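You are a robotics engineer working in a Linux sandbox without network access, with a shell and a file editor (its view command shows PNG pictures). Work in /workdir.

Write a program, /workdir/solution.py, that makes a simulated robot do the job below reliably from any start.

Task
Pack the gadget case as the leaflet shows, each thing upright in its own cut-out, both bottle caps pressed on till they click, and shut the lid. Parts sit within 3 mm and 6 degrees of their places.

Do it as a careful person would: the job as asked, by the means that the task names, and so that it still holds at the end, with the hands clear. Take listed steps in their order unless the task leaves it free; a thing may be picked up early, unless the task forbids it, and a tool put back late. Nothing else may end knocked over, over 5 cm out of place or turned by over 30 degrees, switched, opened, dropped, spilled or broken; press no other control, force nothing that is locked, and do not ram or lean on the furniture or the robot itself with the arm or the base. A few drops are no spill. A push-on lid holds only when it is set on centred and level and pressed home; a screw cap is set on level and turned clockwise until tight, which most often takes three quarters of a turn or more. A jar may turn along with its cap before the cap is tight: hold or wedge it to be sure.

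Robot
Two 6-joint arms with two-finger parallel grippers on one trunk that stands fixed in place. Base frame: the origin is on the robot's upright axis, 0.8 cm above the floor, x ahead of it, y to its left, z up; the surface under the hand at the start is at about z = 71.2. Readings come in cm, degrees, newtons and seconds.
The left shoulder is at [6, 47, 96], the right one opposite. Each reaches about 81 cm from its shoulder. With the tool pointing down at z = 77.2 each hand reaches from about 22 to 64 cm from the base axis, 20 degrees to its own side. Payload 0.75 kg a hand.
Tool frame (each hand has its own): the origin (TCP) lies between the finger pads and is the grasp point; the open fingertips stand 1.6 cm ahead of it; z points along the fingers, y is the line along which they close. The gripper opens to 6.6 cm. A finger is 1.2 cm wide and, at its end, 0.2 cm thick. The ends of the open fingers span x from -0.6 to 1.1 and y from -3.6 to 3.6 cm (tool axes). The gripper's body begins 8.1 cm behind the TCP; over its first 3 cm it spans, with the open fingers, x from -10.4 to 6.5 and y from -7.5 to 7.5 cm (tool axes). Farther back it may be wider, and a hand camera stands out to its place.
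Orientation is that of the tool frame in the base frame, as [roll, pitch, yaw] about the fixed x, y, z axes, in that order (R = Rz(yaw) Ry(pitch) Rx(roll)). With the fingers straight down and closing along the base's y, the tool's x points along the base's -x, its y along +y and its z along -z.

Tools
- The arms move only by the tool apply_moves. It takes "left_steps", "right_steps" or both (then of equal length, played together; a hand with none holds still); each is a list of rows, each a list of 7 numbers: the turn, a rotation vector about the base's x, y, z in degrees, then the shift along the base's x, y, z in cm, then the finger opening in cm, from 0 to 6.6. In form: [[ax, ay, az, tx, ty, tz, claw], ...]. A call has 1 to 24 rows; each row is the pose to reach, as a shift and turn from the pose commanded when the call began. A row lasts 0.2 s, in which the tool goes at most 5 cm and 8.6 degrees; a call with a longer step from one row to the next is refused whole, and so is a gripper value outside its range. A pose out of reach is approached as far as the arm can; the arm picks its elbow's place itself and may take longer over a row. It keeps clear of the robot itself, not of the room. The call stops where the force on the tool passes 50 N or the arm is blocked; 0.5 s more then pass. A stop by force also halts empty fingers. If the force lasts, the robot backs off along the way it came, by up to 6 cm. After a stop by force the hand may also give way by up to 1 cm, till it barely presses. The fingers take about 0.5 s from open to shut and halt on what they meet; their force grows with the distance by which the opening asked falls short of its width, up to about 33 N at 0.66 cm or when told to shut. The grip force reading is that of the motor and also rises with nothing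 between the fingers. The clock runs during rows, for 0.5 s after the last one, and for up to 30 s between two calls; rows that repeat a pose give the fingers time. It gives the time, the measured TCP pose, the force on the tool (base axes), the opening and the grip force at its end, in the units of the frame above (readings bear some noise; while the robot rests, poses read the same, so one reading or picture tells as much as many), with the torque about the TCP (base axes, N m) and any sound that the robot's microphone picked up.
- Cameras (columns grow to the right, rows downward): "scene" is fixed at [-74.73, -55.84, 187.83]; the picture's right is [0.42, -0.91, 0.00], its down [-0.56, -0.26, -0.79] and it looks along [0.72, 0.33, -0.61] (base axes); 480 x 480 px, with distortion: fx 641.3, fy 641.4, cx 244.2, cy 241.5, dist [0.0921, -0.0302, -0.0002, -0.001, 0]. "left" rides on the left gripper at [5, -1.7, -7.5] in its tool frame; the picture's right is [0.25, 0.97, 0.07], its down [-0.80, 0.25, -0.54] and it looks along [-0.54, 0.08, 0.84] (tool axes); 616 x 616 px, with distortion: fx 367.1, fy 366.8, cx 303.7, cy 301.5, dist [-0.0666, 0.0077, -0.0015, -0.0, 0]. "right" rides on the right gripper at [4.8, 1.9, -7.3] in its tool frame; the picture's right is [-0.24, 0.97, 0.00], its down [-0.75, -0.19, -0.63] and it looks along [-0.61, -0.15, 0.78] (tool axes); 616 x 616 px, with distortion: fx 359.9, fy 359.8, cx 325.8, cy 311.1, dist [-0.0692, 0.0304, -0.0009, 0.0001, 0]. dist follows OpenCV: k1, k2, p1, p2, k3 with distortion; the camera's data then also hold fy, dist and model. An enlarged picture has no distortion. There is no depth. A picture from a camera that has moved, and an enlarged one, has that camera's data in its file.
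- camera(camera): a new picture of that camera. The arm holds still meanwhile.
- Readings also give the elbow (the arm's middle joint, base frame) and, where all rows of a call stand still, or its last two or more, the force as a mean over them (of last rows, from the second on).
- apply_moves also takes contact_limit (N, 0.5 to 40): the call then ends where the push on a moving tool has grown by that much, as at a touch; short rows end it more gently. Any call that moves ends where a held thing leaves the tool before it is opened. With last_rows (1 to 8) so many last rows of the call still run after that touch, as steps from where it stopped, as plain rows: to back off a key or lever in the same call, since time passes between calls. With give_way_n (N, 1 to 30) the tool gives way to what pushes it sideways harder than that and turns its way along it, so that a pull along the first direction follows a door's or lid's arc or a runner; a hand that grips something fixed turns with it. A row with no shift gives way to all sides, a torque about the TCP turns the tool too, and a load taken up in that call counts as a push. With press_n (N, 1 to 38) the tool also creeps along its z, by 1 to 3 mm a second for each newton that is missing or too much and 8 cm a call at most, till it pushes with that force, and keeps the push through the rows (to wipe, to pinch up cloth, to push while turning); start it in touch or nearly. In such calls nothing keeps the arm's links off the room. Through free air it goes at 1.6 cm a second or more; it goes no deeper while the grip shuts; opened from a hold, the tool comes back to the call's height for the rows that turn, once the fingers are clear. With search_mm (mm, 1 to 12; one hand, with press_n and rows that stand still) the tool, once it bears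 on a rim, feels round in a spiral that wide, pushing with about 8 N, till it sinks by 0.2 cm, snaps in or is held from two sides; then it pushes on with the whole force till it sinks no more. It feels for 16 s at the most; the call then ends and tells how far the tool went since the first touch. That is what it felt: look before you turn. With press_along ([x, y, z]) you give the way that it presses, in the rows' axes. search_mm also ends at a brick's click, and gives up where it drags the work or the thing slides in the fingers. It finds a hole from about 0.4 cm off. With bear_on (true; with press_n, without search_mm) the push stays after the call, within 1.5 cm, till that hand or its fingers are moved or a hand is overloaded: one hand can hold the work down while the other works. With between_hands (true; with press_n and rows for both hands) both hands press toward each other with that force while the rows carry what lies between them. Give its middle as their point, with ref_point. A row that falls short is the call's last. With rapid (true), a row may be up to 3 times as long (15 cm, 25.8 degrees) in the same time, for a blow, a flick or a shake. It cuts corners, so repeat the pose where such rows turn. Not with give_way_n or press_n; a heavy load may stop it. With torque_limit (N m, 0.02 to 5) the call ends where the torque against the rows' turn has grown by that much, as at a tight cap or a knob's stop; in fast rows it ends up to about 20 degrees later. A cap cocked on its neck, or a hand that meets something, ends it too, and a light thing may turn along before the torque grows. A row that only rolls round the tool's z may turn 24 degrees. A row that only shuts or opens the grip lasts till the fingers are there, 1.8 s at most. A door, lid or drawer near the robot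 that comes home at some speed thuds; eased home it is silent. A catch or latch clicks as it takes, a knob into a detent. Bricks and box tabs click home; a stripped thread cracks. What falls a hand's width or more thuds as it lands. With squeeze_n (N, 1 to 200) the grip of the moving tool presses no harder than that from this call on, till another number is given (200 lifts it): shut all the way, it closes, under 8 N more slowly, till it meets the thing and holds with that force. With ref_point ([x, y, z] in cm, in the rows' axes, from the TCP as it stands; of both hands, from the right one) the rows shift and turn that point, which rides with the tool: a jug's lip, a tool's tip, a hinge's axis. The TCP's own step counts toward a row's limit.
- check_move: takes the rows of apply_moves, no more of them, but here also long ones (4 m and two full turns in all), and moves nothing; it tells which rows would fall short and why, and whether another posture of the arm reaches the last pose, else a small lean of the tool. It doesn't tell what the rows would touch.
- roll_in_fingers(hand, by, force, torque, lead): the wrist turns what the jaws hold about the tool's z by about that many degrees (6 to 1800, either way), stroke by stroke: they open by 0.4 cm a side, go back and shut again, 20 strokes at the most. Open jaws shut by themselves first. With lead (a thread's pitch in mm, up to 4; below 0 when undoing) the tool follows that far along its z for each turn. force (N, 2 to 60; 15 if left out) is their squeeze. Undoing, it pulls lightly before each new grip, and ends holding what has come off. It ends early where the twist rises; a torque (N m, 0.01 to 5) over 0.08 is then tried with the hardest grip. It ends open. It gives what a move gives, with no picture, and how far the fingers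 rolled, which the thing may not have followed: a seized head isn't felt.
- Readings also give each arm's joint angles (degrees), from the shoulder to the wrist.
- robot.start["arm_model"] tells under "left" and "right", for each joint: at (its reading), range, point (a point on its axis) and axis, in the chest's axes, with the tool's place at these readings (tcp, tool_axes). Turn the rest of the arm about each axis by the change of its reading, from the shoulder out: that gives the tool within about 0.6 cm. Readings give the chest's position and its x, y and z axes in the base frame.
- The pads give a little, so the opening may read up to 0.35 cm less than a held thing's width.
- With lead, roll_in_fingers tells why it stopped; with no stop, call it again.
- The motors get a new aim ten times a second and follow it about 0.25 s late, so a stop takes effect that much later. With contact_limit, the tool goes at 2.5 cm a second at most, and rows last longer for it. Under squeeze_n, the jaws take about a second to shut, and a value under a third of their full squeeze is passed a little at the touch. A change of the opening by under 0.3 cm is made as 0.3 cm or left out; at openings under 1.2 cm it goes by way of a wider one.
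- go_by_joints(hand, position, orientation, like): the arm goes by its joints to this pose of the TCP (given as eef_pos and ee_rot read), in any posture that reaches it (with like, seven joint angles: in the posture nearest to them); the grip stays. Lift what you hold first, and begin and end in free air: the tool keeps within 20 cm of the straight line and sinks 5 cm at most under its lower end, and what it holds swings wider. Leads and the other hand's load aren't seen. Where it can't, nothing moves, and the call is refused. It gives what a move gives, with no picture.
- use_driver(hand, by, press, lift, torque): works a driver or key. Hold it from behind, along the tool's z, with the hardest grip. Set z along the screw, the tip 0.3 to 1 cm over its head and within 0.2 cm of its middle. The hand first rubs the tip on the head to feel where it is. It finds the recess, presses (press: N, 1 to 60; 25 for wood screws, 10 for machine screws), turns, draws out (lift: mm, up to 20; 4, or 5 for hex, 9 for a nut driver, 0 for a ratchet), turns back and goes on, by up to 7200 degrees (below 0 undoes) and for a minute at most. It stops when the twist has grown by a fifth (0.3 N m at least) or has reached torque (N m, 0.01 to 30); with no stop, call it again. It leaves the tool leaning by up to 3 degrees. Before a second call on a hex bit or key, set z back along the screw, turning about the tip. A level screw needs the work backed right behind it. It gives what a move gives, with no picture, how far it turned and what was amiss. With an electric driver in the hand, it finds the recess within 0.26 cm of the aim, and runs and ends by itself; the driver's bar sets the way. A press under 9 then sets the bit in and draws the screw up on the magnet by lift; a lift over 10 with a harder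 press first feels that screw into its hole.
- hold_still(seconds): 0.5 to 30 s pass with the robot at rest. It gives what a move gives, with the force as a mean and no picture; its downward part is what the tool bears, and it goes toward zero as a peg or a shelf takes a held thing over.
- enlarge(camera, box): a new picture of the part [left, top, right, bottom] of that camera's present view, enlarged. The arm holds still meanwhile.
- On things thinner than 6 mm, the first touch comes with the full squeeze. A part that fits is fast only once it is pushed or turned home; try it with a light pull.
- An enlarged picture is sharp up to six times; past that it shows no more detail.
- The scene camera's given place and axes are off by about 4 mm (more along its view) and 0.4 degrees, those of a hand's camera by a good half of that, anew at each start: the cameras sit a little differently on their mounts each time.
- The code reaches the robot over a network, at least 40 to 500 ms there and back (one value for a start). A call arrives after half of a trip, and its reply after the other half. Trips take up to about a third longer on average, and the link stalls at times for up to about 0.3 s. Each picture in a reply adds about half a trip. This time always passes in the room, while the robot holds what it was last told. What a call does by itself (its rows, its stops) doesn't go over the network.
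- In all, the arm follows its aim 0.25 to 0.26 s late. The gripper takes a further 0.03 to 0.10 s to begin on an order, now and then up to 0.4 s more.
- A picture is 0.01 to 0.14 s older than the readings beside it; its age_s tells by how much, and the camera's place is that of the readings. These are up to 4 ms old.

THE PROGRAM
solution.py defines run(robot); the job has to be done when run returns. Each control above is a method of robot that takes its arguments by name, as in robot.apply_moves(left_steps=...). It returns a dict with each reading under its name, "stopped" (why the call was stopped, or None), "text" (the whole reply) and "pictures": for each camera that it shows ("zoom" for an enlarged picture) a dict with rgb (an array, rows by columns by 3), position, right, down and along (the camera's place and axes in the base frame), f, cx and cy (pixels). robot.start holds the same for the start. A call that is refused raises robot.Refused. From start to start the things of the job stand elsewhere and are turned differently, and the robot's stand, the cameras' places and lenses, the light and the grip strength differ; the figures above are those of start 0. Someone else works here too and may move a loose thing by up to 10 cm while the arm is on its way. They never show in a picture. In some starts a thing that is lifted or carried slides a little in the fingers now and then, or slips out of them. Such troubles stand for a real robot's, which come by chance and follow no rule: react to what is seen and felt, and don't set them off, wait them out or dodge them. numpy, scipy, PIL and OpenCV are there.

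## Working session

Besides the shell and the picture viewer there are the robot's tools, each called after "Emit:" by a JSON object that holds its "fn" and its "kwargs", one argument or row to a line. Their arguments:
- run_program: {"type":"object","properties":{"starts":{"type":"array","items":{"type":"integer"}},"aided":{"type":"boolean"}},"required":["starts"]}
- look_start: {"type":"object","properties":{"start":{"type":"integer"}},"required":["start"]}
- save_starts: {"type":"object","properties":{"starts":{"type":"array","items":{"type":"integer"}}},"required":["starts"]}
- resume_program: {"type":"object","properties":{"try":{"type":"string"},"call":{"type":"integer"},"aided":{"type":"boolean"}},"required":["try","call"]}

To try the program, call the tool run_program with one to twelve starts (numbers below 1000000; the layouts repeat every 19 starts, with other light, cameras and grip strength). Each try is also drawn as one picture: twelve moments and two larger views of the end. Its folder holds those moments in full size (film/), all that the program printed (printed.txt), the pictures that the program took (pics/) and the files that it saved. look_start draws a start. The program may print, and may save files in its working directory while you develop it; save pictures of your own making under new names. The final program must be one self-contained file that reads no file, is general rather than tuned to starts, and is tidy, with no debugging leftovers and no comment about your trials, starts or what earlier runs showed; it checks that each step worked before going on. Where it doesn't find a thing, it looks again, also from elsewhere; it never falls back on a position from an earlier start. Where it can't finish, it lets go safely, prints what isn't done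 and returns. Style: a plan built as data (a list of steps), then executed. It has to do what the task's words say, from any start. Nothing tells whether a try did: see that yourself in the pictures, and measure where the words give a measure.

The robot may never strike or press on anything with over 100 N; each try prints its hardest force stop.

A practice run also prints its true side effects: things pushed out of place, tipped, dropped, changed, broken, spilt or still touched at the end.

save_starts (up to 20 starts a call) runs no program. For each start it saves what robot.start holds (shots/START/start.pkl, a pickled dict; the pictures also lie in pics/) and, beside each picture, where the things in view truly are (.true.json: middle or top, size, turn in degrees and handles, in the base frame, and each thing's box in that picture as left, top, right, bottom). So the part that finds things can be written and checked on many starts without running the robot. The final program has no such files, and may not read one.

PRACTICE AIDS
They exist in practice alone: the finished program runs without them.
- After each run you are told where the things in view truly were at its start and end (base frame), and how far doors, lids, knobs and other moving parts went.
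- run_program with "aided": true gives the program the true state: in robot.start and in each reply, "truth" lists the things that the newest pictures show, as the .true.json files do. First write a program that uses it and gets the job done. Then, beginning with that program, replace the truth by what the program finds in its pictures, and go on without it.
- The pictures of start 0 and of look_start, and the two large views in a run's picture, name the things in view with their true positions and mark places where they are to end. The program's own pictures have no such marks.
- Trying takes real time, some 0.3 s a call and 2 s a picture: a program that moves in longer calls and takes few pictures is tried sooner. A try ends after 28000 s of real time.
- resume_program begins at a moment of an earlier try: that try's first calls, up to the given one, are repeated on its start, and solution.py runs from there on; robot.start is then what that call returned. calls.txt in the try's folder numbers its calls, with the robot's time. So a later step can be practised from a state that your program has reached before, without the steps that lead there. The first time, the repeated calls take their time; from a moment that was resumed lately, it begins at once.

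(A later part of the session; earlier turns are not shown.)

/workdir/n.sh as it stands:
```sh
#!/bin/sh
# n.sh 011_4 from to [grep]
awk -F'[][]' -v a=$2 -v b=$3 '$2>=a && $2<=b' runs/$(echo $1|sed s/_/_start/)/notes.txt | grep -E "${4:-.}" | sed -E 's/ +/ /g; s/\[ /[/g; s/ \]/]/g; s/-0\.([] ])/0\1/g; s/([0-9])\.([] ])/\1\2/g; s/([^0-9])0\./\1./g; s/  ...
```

View /workdir/tmp/a.png

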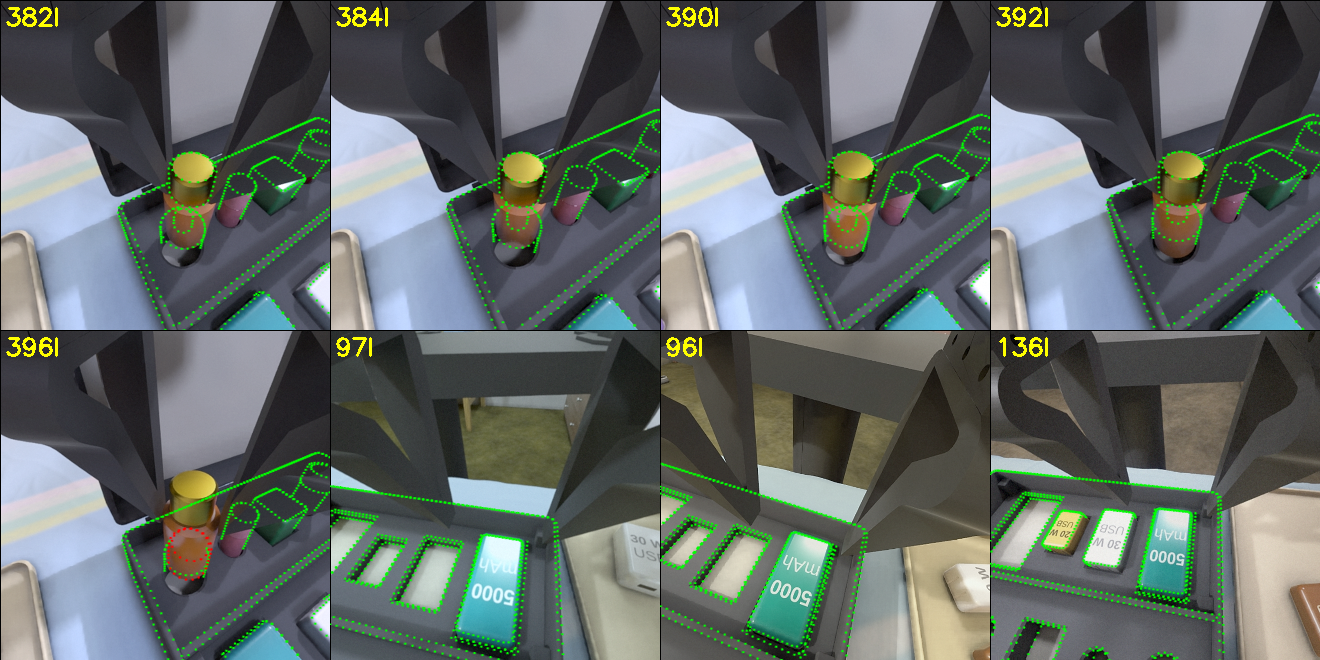

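```bash
cd /workdir && ./n.sh 021_19 97 97 'fit'; ./n.sh 021_21 96 96 'fit'; ./n.sh 021_25 135 136 'fit'; ./n.sh 021_24 355 379 'fit.*cap|push|PICK|PUT|PRESS|REPLY'| cut -c1-90; rm -f tmp/*.png; python show.py 021_19 96-97 021_21 95-96 021_25 135-136 s=450 c=3 z=battery
```

```text
[97] case m.74 s82 [0 .02 -.03] [.1 0 .1]
[97] case m.74 s82 [0 .02 -.03] [.1 0 .1]
[97] battery bank m.64 s29 [.18 -.07 -.18] [.2 -.5 0]
[97] battery bank m.80 s27 [-.09 -.08 -.61] [.4 -1 .1]
[96] case m.79 s78 [-.1 .1 .07] [.1 .1 .2]
[96] case m.61 s70 [-.2 0 -.07] [-.2 -.1 .5]
[96] battery bank m.76 s21 [.14 -.01 -.13] [.1 -.3 .5]
[96] battery bank m.85 s21 [.01 -.06 -.39] [1 .2 .4]
[136] case m.69 s87 [-.03 .02 -.03] [0 .1 0]
[136] case m.69 s87 [-.03 .02 -.04] [-.1 .1 0]
[136] battery bank m.73 s29 [.17 -.04 -.12] [.1 -.3 .2]
[136] battery bank m.86 s15 [-.03 -.08 -.44] [-.1 -3 .6]
[355] gold cap m.77 s12 [.08 .05 .03] [0 -.1 0]
[355] gold cap m.77 s12 [.01 .13 .14] [1.9 .4 -1.8]
[355] PRESS gold cap
[360] tr l [.06 .02 .23] [-.1 -.1 .3] F [-4 4 6] w .0 push 3
[361] tr l [.02 -.04 .16] [0 -.1 .2] F [-3 4 8] w .0 push 9
[362] REPLY None ['heard: snap']
[362] tr l [.02 .01 .09] [-.1 -.1 .2] F [6 -5 11] w .0 push 15
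[364] gold cap m.52 s8 [.01 .04 .01] [0 -.1 -.1]
[364] gold cap m.72 s11 [.15 -.01 .36] [-2.6 2.1 -1]
[364] PRESS gold cap
[368] tr l [0 .04 -.16] [0 .1 0] F [2 0 2] w .0 push 3
[369] tr l [0 .06 -.01] [.1 .1 -.1] F [1 1 10] w .0 push 8
[370] tr l [.02 .03 .09] [-.1 -.1 0] F [0 0 12] w .0 push 14
[372] gold cap m.71 s10 [-.02 .02 .02] [0 .1 0]
[372] gold cap m.55 s11 [.44 .08 .62] [3.1 1 1.3]
[372] PICK gold cap left [52.65 10.22 77.48] w 2.14 tool z [.06 -.18 -.98] x [-.6 .78 -.18
[375] gold cap m.55 s12 [-.31 .27 -.09] [.2 .3 0]
[375] gold cap m.72 s12 [-.27 .24 -.25] [5.6 -.2 -.1]
[377] gold cap m.71 s12 [-.01 0 0] [.1 0 0]
[377] gold cap m.75 s8 [.04 -.12 -.13] [-1.9 .1 -.2]
[379] PUT gold cap cologne [0 0 5.28] 0 depth 1.22
```

View /workdir/tmp/a.png

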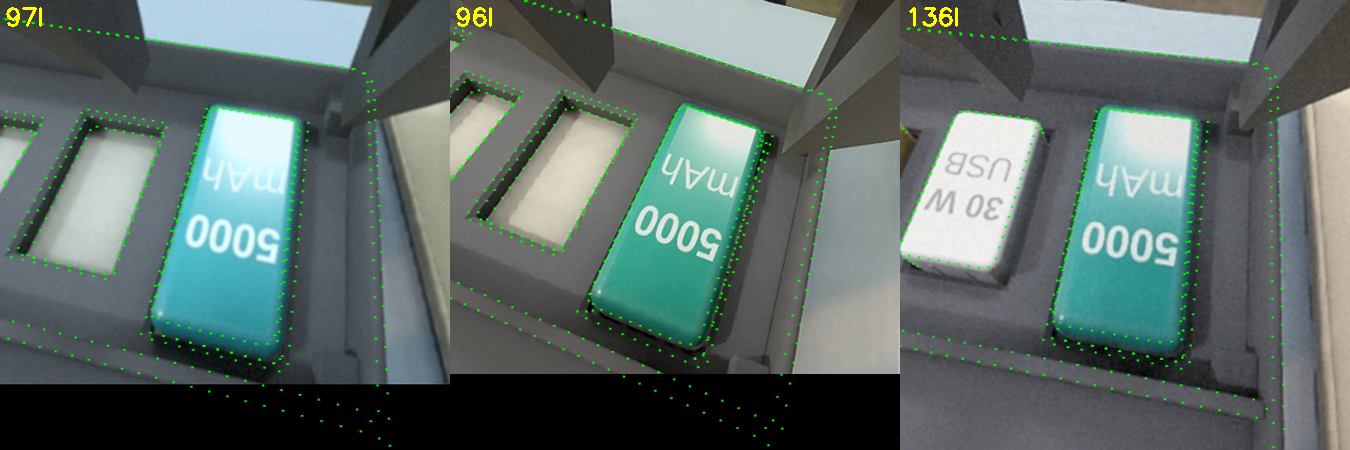

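```bash
cd /workdir && wc -l src/*.py && cat build.sh
```

```text
  142 src/a_geometry.py
  299 src/b_bodies.py
  219 src/c_vision.py
  301 src/d_arm.py
   68 src/e_space.py
  278 src/f_scene.py
  178 src/g_plan.py
  215 src/h_job.py
   27 src/z_run.py
 1727 total
#!/bin/sh
# build.sh [dev]
cd /workdir; python - "$@" <<'P'
import glob,sys
s='\n\n'.join(open(f).read() for f in sorted(glob.glob('src/[a-z]_*.py')))
for f in sys.argv[1:]: s+='\n\n'+open(f).read()
open('solution.py','w').write(s);compile(s,'solution.py','exec');print(s.count('\n'),'lines')
P
```

```bash
cd /workdir && cat src/a_geometry.py src/b_bodies.py
```

```text
"""Packs the gadget case as its leaflet shows and shuts the lid.

Things are found by fitting the outlines of their shapes to the hand cameras' pictures.
Sightings of the case also calibrate the arms. Units are cm, degrees and newtons; a twist
is a small motion (shift, rotation vector in radians).
"""
import math
from collections import namedtuple
from functools import cache
from itertools import product

import cv2
import numpy as np
from numpy.linalg import inv, norm
from scipy.spatial.transform import Rotation


class Trouble(Exception):
    """A step has not worked."""


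# ---------------------------------------------------------------- geometry

def pose(x=0., y=0., z=0., yaw=0., pitch=0., roll=0.):
    """The rigid transform with this shift and the turn Rz(yaw) Ry(pitch) Rx(roll)."""
    (ca, sa), (cb, sb), (cc, sc) = ((math.cos(a), math.sin(a))
                                    for a in map(math.radians, (yaw, pitch, roll)))
    return np.array([[ca * cb, ca * sb * sc - sa * cc, ca * sb * cc + sa * sc, x],
                     [sa * cb, sa * sb * sc + ca * cc, sa * sb * cc - ca * sc, y],
                     [-sb, cb * sc, cb * cc, z],
                     [0, 0, 0, 1]])


def moved(frame, points):
    return points @ frame[:3, :3].T + frame[:3, 3]


def raised(frame, height):
    return pose(z=height) @ frame


def twist(motion):
    """The transform of a twist, or the transforms of a stack of them."""
    motion = np.array(motion, float)
    frame = np.tile(np.eye(4), motion.shape[:-1] + (1, 1))
    frame[..., :3, :3] = Rotation.from_rotvec(motion[..., 3:]).as_matrix()
    frame[..., :3, 3] = motion[..., :3]
    return frame


def untwist(frame):
    return np.r_[frame[:3, 3], Rotation.from_matrix(frame[:3, :3]).as_rotvec()]


def adjoint(frame):
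    """Takes twists that are given in a frame to that frame's parent."""
    turn, shift = frame[:3, :3], frame[:3, 3]
    return np.block([[turn, np.cross(shift, turn.T).T], [np.zeros((3, 3)), turn]])


def spread(frame, shift, turn, axes=None):
    """Covariance of a pose that is off by so many cm and degrees (by default in room axes)."""
    axes = pose(*frame[:3, 3]) if axes is None else axes
    sigma = np.r_[np.ones(3) * shift, np.radians(np.ones(3) * turn)]
    root = adjoint(inv(frame) @ axes) * sigma
    return root @ root.T


def heading(frame):
    return math.degrees(math.atan2(-frame[0, 1], frame[1, 1]))


def lean(frame):
    return math.degrees(math.acos(np.clip(frame[2, 2], -1, 1)))


def ring(size, radius, z, at=(0, 0), inset=0.):
    """A level rectangle with round corners, counter-clockwise."""
    half = np.maximum(np.array(size[:2]) / 2 - inset, 0.01)
    radius = np.clip(radius - inset, 0.01, half.min())
    arc = np.linspace(0, math.pi / 2, 7 if radius > 0.45 else 3)
    angle = np.concatenate([arc + k * math.pi / 2 for k in range(4)])
    corner = np.repeat([(1, 1), (-1, 1), (-1, -1), (1, -1)], len(arc), 0) * (half - radius)
    flat = corner + radius * np.c_[np.cos(angle), np.sin(angle)] + at
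    return np.c_[flat, np.full(len(flat), z)]


def along(loop, spacing):
    """Evenly spaced points on a closed line, and the line's direction at each."""
    step = np.roll(loop, -1, 0) - loop
    length = norm(step, axis=1) + 1e-9
    end = np.cumsum(length)
    count = max(8, int(end[-1] / spacing))
    way = (np.arange(count) + 0.5) * end[-1] / count
    k = np.searchsorted(end, way)
    direction = step[k] / length[k, None]
    return loop[k] + direction * (way - end[k] + length[k])[:, None], direction


FACET_AXES = np.array([pose(yaw=yaw, pitch=pitch)[:3, :3] for yaw, pitch in
                       [(0, 0), (0, 180), *product(np.arange(0, 360, 22.5), (45, 90, 135))]])
FACETS = FACET_AXES[:, :, 2].T.copy()


class Solid:
    """A convex piece of a body."""

    def __init__(self, points):
        self.points = np.array(points, float)
        self.support = (self.points @ FACETS).max(0)

    def silhouette(self, eye):
        rays = (self.points - eye) @ FACET_AXES[np.argmax(eye @ FACETS - self.support)]
        flat = rays[:, :2] / np.maximum(-rays[:, 2:], 1e-3)
        return self.points[cv2.convexHull(flat.astype(np.float32), returnPoints=False)[:, 0]]

    def hides(self, eye, points, margin):
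        """Which of the points are behind or inside the solid, grown by the margin."""
        rate = (eye - points) @ FACETS + 1e-9
        cut = (self.support + margin - points @ FACETS) / rate
        return np.where(rate < 0, cut, 0).max(1) < np.where(rate > 0, cut, 1).min(1)


def prism(size, radius, profile, at=(0, 0)):
    """A solid made of rings; the profile lists each ring's (inset, height)."""
    return Solid(np.concatenate([ring(size, radius, z, at, inset) for inset, z in profile]))


def block(size, low, high, at=(0, 0), radius=0.):
    return prism(size, radius, [(0, low), (0, high)], at)


def pebble(size, low, high, radius, at=(0, 0)):
    """A box with all its edges rounded."""
    arc = [(radius * (1 - math.cos(a)), radius * (1 - math.sin(a)))
           for a in np.linspace(0, math.pi / 2, 5)]
    return prism(size, radius, [(i, z) for i, d in arc for z in (low + d, high - d)], at)


def drum(width, low, high, bevel=(0, 0)):
    """A cylinder whose top edge is bevelled by (inset, height)."""
    return prism((width, width), width / 2, [(0, low), (0, high - bevel[1]), (bevel[0], high)])
# ---------------------------------------------------------------- the things' shapes

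# side: +1 where the outside of the line is the lighter, -1 where it is the darker, else 0.
# owners: solids that cannot hide the line. through: openings that the sight must pass.
Line = namedtuple("Line", "loop side weight owners through", defaults=(0, 1., (), ()))
Edges = namedtuple("Edges", "points directions side weight")
# What tells a thing's back from its front: a line of light (+1) or dark (-1) ink on its top.
Mark = namedtuple("Mark", "text ink x height width")


class Stop(namedtuple("Stop", "holder local depth")):
    """A place to set something down, in a holder's unscaled frame or the room's, and its depth."""

    @property
    def pose(self):
        if self.holder is None:
            return self.local
        return self.holder.pose @ pose(*self.local[:3, 3] * (Body.scale - 1)) @ self.local


class Body:
    """A rigid shape with its origin in the middle of its foot. All share one scale."""

    scale = 0.96
    spacing = 0.35
    cut_outs, is_soft = (), False

    def __init__(self, name, solids, creases=()):
        self.name, self.solids, self.creases = name, solids, creases
        self.points = np.concatenate([solid.points for solid in solids])
        self.size = np.ptp(self.points, axis=0)
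        self.parent = self.local = self.last_place = self.seat = None
        self.contents, self.has_clicked = [], False

    @property
    def pose(self):
        if self.is_packed:
            return self.seat.pose
        return self.local if self.parent is None else self.parent.pose @ self.local

    def put(self, frame, parent=None):
        """Notes where the body is (None: unknown) and what it rides on."""
        if self.local is not None:
            self.last_place = self.pose
        self.parent = parent
        self.local = frame if parent is None else inv(parent.pose) @ frame

    @property
    def is_packed(self):
        return self.seat is not None and self.local is self.seat.local

    @property
    def is_stuck(self):
        """Whether it stands part of the way down into its seat."""
        x, y, z = (inv(self.seat.pose) @ self.pose)[:3, 3]
        return not self.is_held and math.hypot(x, y) < 0.3 and 0 < z < self.seat.depth - 0.4

    @property
    def is_held(self):
        return isinstance(self.parent, Arm)

    def belongs(self, holder, place, depth):
        self.seat = Stop(holder, pose(*place), depth)
        holder.contents.append(self)

    def note_seat(self):
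        """Counts the body as packed if it stands level in its seat, the right way round."""
        if self.seat.holder.local is not None:
            off = inv(self.seat.pose) @ self.pose
            askew = min(abs((heading(off) - yaw + 180) % 360 - 180) for yaw in self.same)
            if norm(off[:3, 3]) < 0.3 and askew < 10 and lean(off) < 50 / self.size.max():
                self.parent, self.local = self.seat.holder, self.seat.local

    def family(self):
        """The body and all that is packed in it."""
        return [self] + [kin for thing in self.contents if thing.is_packed for kin in thing.family()]

    def sized(self, frame):
        return frame * (self.scale, self.scale, self.scale, 1)

    def at(self, points):
        """Where points of the unscaled shape are in the room."""
        return moved(self.sized(self.pose), points)

    def lines(self, eye):
        return ([Line(solid.silhouette(eye), owners=[solid]) for solid in self.solids]
                + [Line(loop, weight=0.3) for loop in self.creases])

    def edges(self, frame, eye, others=()):
        """Points on the lines that show from the eye when the body stands at the frame."""
        own_eye = moved(inv(self.sized(frame)), eye)
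        lines = self.lines(own_eye)
        samples = [along(line.loop, self.spacing) for line in lines]
        points, directions = (np.concatenate(column) for column in zip(*samples))
        source = np.repeat(range(len(lines)), [len(p) for p, _ in samples])
        shown = np.ones(len(points), bool)
        for k, line in enumerate(lines):
            for opening in line.through:
                shown[source == k] &= opening.hides(own_eye, 2 * samples[k][0] - own_eye, 0.005)
        for solid in self.solids:
            owned = np.array([solid in line.owners for line in lines])[source]
            shown &= owned | ~solid.hides(own_eye, points, -0.04)
        for other in others:
            back = inv(other.sized(other.pose))
            for solid in other.solids:
                there = moved(back @ self.sized(frame), points[shown])
                shown[shown] = ~solid.hides(moved(back, eye), there, 0.03)
        side, weight = np.array([(line.side, line.weight) for line in lines])[source[shown]].T
        return Edges(points[shown] * self.scale, directions[shown], side, weight)


class Thing(Body):
    """Something to pack. Its axes are those of the case when it is packed.

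    alike: the turns that leave its outline as it is. same: those that leave its mark, too."""

    def __init__(self, name, colour, solids, crease=None, mark=None, alike=(0, 180), same=(0,)):
        super().__init__(name, solids, [] if crease is None else [crease])
        self.colour, self.mark, self.alike, self.same = colour, mark, alike, same
        self.is_round = len(same) > 4
        self.handle = max(solids, key=lambda solid: np.ptp(solid.points[:, 0]))
        self.votes = np.zeros(len(alike))


def box_thing(name, colour, size, radius, *more, **details):
    crease = ring(size, radius, size[2] - 0.22 * radius, inset=0.22 * radius)
    return Thing(name, colour, [pebble(size, 0, size[2], radius), *more], crease, **details)


def round_thing(name, colour, top, *solids):
    crease = ring((top[0], top[0]), top[0], top[1])
    return Thing(name, colour, list(solids), crease, alike=(0,), same=range(0, 360, 15))


class CutOut:
    """A light-floored hole with a bevelled mouth in a slab of dark foam."""

    def __init__(self, thing, foam, x, y, floor):
        self.thing, self.foam, self.place = thing, foam, np.array([x, y, floor])
        self.top = foam.points[:, 2].max()
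        radius, play = (thing.size[0] / 2, 0.055) if thing.is_round else (-1, 0.07)
        self.rings = [ring(thing.size, radius, z, (x, y), -wider) for z, wider in
                      ((floor, play), (self.top - 0.27, play), (self.top, play + 0.18))]
        self.openings = [Solid(loop) for loop in self.rings]

    def lines(self):
        light = [Line(loop, -1, 1., [self.foam], self.openings[:k] + self.openings[k + 1:])
                 for k, loop in enumerate(self.rings)]
        return light + [Line(self.rings[1], 0, 0.15, [self.foam], self.openings[2:]),
                        Line(self.rings[2], 0, 0.15, [self.foam])]


class Holder(Body):
    """A dark body with cut-outs: the case or its insert."""

    spacing = 0.45
    colour, mark, alike, same, is_round = None, None, (0,), (0,), False

    def __init__(self, name, hull, solids, creases, cut_outs, handle=None):
        super().__init__(name, solids, creases)
        self.hull, self.cut_outs, self.handle, self.is_soft = hull, cut_outs, handle, bool(handle)
        for cut_out in cut_outs:
            cut_out.thing.belongs(self, cut_out.place, cut_out.top - cut_out.place[2])

    def lines(self, eye):
        lines = [Line(self.hull.silhouette(eye), int(self.parent is None), 0.6, self.solids)]
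        lines += [Line(loop, weight=0.2) for loop in self.creases]
        if self.handle:
            lines.append(Line(self.handle.silhouette(eye), owners=[self.handle]))
        for cut_out in self.cut_outs:
            if not cut_out.thing.is_packed:
                lines += cut_out.lines()
        return lines

    def edges(self, frame, eye, others=()):
        """Its own edges and those of all that is packed in it."""
        family = self.family()
        if len(family) == 1:
            edges = super().edges(frame, eye, others)
            # A grip on the tab squashes the foam along x.
            true = abs(edges.directions[:, 0]) > 0.95
            return Edges(*(column[true] for column in edges)) if self.is_held else edges
        eye, parts = moved(self.pose @ inv(frame), eye), []
        for body in family:
            rest = [other for other in dict.fromkeys((*family, *others)) if other is not body]
            edges, inside = Body.edges(body, body.pose, eye, rest), inv(self.pose) @ body.pose
            parts.append((moved(inside, edges.points), edges.directions @ inside[:3, :3].T,
                          edges.side, edges.weight * (1 if body is self else 0.4)))
        return Edges(*map(np.concatenate, zip(*parts)))


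class Lid(Body):
    """The case's lid, its origin on the hinge. It has a light lining and a pull tab."""

    spacing = 0.6
    HINGE = np.array([9.76, 0, 5.03])

    def __init__(self):
        size, at = (19.2, 26.8), (-9.6, 0)
        self.hull = prism(size, 0.82, [(0.3, 0), (0, 0.3), (0, 3.55), (0.25, 3.8)], at)
        self.tab = block((1.3, 4.9), 0.3, 0.9, (-19.8, 0))
        walls = [block((0.34, 26), 0.1, 3.5, (x, 0)) for x in (-0.2, -19)]
        walls += [block((18.4, 0.34), 0.1, 3.5, (-9.6, y)) for y in (-13.2, 13.2)]
        super().__init__("lid", [self.tab, block((18.7, 26.3), 3.5, 3.8, at)] + walls)
        self.lining, self.mouth = ring((16.87, 24.49), 0, 3.46, at), ring(size, 0.82, 0, at, 0.25)
        self.angle = None

    def lines(self, eye):
        return [Line(self.hull.silhouette(eye), 1, 0.5, self.solids[1:]),
                Line(self.tab.silhouette(eye), 0, 1., [self.tab]),
                Line(self.lining[::-1], -1, 1., self.solids if eye[2] < 0 else (), [Solid(self.mouth)])]

    def opened(self, case, angle):
        return case.pose @ pose(*self.HINGE * self.scale, pitch=angle)

    def turn_to(self, case, angle):
        self.angle = angle
        self.put(self.opened(case, angle), case)


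def make_things():
    mouse = prism((8.4, 5.2), 2.03, [(0, 0), (0, 1.88), (0.3, 2.3), (1.2, 2.67), (2.2, 2.8)])
    things = [
        box_thing("battery bank", (48, 143, 141), (8.4, 4.2, 2.4), 0.5,
                  mark=Mark("5000", 1, 1.23, 1.13, 3.2)),
        box_thing("folding charger", (220, 217, 220), (5.8, 3.6, 2.6), 0.4,
                  mark=Mark("30 W", -1, 0.9, 0.85, 2.7)),
        box_thing("fast charger", (190, 155, 52), (4.2, 2.8, 2.6), 0.43,
                  mark=Mark("20 W", -1, 0.63, 0.68, 2.15)),
        Thing("mouse", (142, 140, 145), [mouse], mark=Mark("|", -1, 1.82, 1.4, 0.45)),
        round_thing("cologne", (140, 90, 43), (3, 4.97),
                    drum(3, 0, 5.28, (0.27, 0.3)), drum(1.2, 5.28, 6.5, (0.17, 0.35))),
        round_thing("lip balm", (182, 130, 142), (1.9, 6.5), drum(1.9, 0, 6.6, (0.05, 0.05))),
        box_thing("adaptor", (69, 143, 79), (3.2, 3.2, 5.2), 0.31,
                  mark=Mark("* *", -1, 0, 0.8, 2), alike=(0, 90, 180, 270), same=(0, 180)),
        round_thing("flashlight", (141, 50, 45), (2.23, 6.8),
                    drum(2.4, 0, 5.28), drum(2.7, 5.28, 6.8)),
        box_thing("mist bottle", (66, 74, 125), (2.2, 3.6, 4.97), 0.3,
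                  drum(1.2, 4.97, 6.2, (0.17, 0.35)), same=(0, 180)),
        box_thing("earbud case", (132, 101, 168), (5.8, 4.4, 2.4), 0.93,
                  mark=Mark("_", -1, 1.2, 0.1, 2.4)),
        box_thing("card reader", (208, 208, 206), (5.6, 2.2, 2), 0.2,
                  mark=Mark("CARD", -1, 0.13, 0.48, 1.68)),
        round_thing("cable reel", (221, 212, 190), (4.4, 1.97),
                    drum(4.4, 0, 2.1, (0.13, 0.13)), drum(1.77, 2.1, 2.25)),
        box_thing("mint tin", (137, 85, 64), (5, 3, 2), 0.42,
                  mark=Mark("MINTS", 1, 0.73, 0.65, 2.35)),
        round_thing("gold cap", (181, 153, 66), (1.92, 1.7), drum(2.2, 0, 1.7, (0.14, 0.14))),
        round_thing("blue cap", (60, 72, 135), (1.62, 1.7), drum(1.9, 0, 1.7, (0.14, 0.14)))]
    return {thing.name: thing for thing in things}


def make_case(things):
    size = (19.2, 26.8)
    front, back = block((10.1, 26.1), 0, 1.58, (-4.2, 0)), block((8.1, 26.1), 0, 2.77, (5.2, 0))
    divider = block((0.36, 26), 0, 4.51, (0.98, 0))
    walls = [block((0.34, 25.6), 0, 4.85, (x, 0)) for x in (-9.39, 9.39)]
    walls += [block((18, 0.34), 0, 4.85, (0, y)) for y in (-13.19, 13.19)]
    posts = [block((1.1, 1.1), 0, 3.72, at) for at in product((-8.65, 0.15), (-12.5, 12.5))]
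    rows = [(front, -4.19, {"battery bank": 8.85, "folding charger": 2.91,
                            "fast charger": -2.33, "mouse": -8.37}),
            (back, 5.21, {"cologne": 9.99, "lip balm": 5.085, "adaptor": 0.285,
                         "flashlight": -4.89, "mist bottle": -9.81})]
    cut_outs = [CutOut(things[name], foam, x, y, 0.4)
                for foam, x, row in rows for name, y in row.items()]
    creases = [ring((0.36, 26), 0, 4.51, (0.98, 0)), ring(size, 0.82, 4.92, inset=0.32)]
    hull = prism(size, 0.82, [(0, 0.13), (0, 4.56), (0.3, 4.9)])
    return Holder("case", hull, [front, back, divider] + walls + posts, creases, cut_outs)


def make_insert(things):
    foam = block((9.82, 25.83), 0.3, 1.1)
    tab = pebble((5, 1), 1, 4, 0.35, (0, 0.08))
    row = {"earbud case": 9.23, "card reader": 3.96, "cable reel": -4.6, "mint tin": -10.18}
    cut_outs = [CutOut(things[name], foam, 0, y, 0.3) for name, y in row.items()]
    return Holder("insert", foam, [foam, tab], [], cut_outs, tab)


class Fingers(Body):
    """The two fingers in the tool's frame: their tips, then their roots."""

    scale, spacing = 1., 0.15
    TIP, PAD = np.array([0.36, 0, 1.55]), np.array([0.33, 0, 0.95])
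    # Cross-sections: z, the span in x, the span outward from the opening.
    TIPS = [(1.55, (-0.12, 0.84), (0, 0.16)), (-3, (-1.72, 1.78), (0.43, 2.09))]
    ROOTS = [(-2.2, (-1.6, 1.9), (0.25, 1.85)), (-4, (-2.2, 3.3), (0.4, 2.5)),
             (-5.8, (-2.6, 3.1), (0.55, 2.7)), (-8, (-1.8, 2), (0.7, 2.6))]

    def __init__(self, opening):
        super().__init__("fingers", [
            Solid([(x, side * (opening / 2 + y), z) for z, xs, ys in part for x in xs for y in ys])
            for part in (self.TIPS, self.ROOTS) for side in (1, -1)])

    def lines(self, eye):
        return [Line(tip.silhouette(eye), 1, 1., self.solids) for tip in self.solids[:2]]

    def edges(self, frame, eye, others=()):
        edges = super().edges(frame, eye, others)
        return Edges(*(column[edges.points[:, 2] > -0.9] for column in edges))
```

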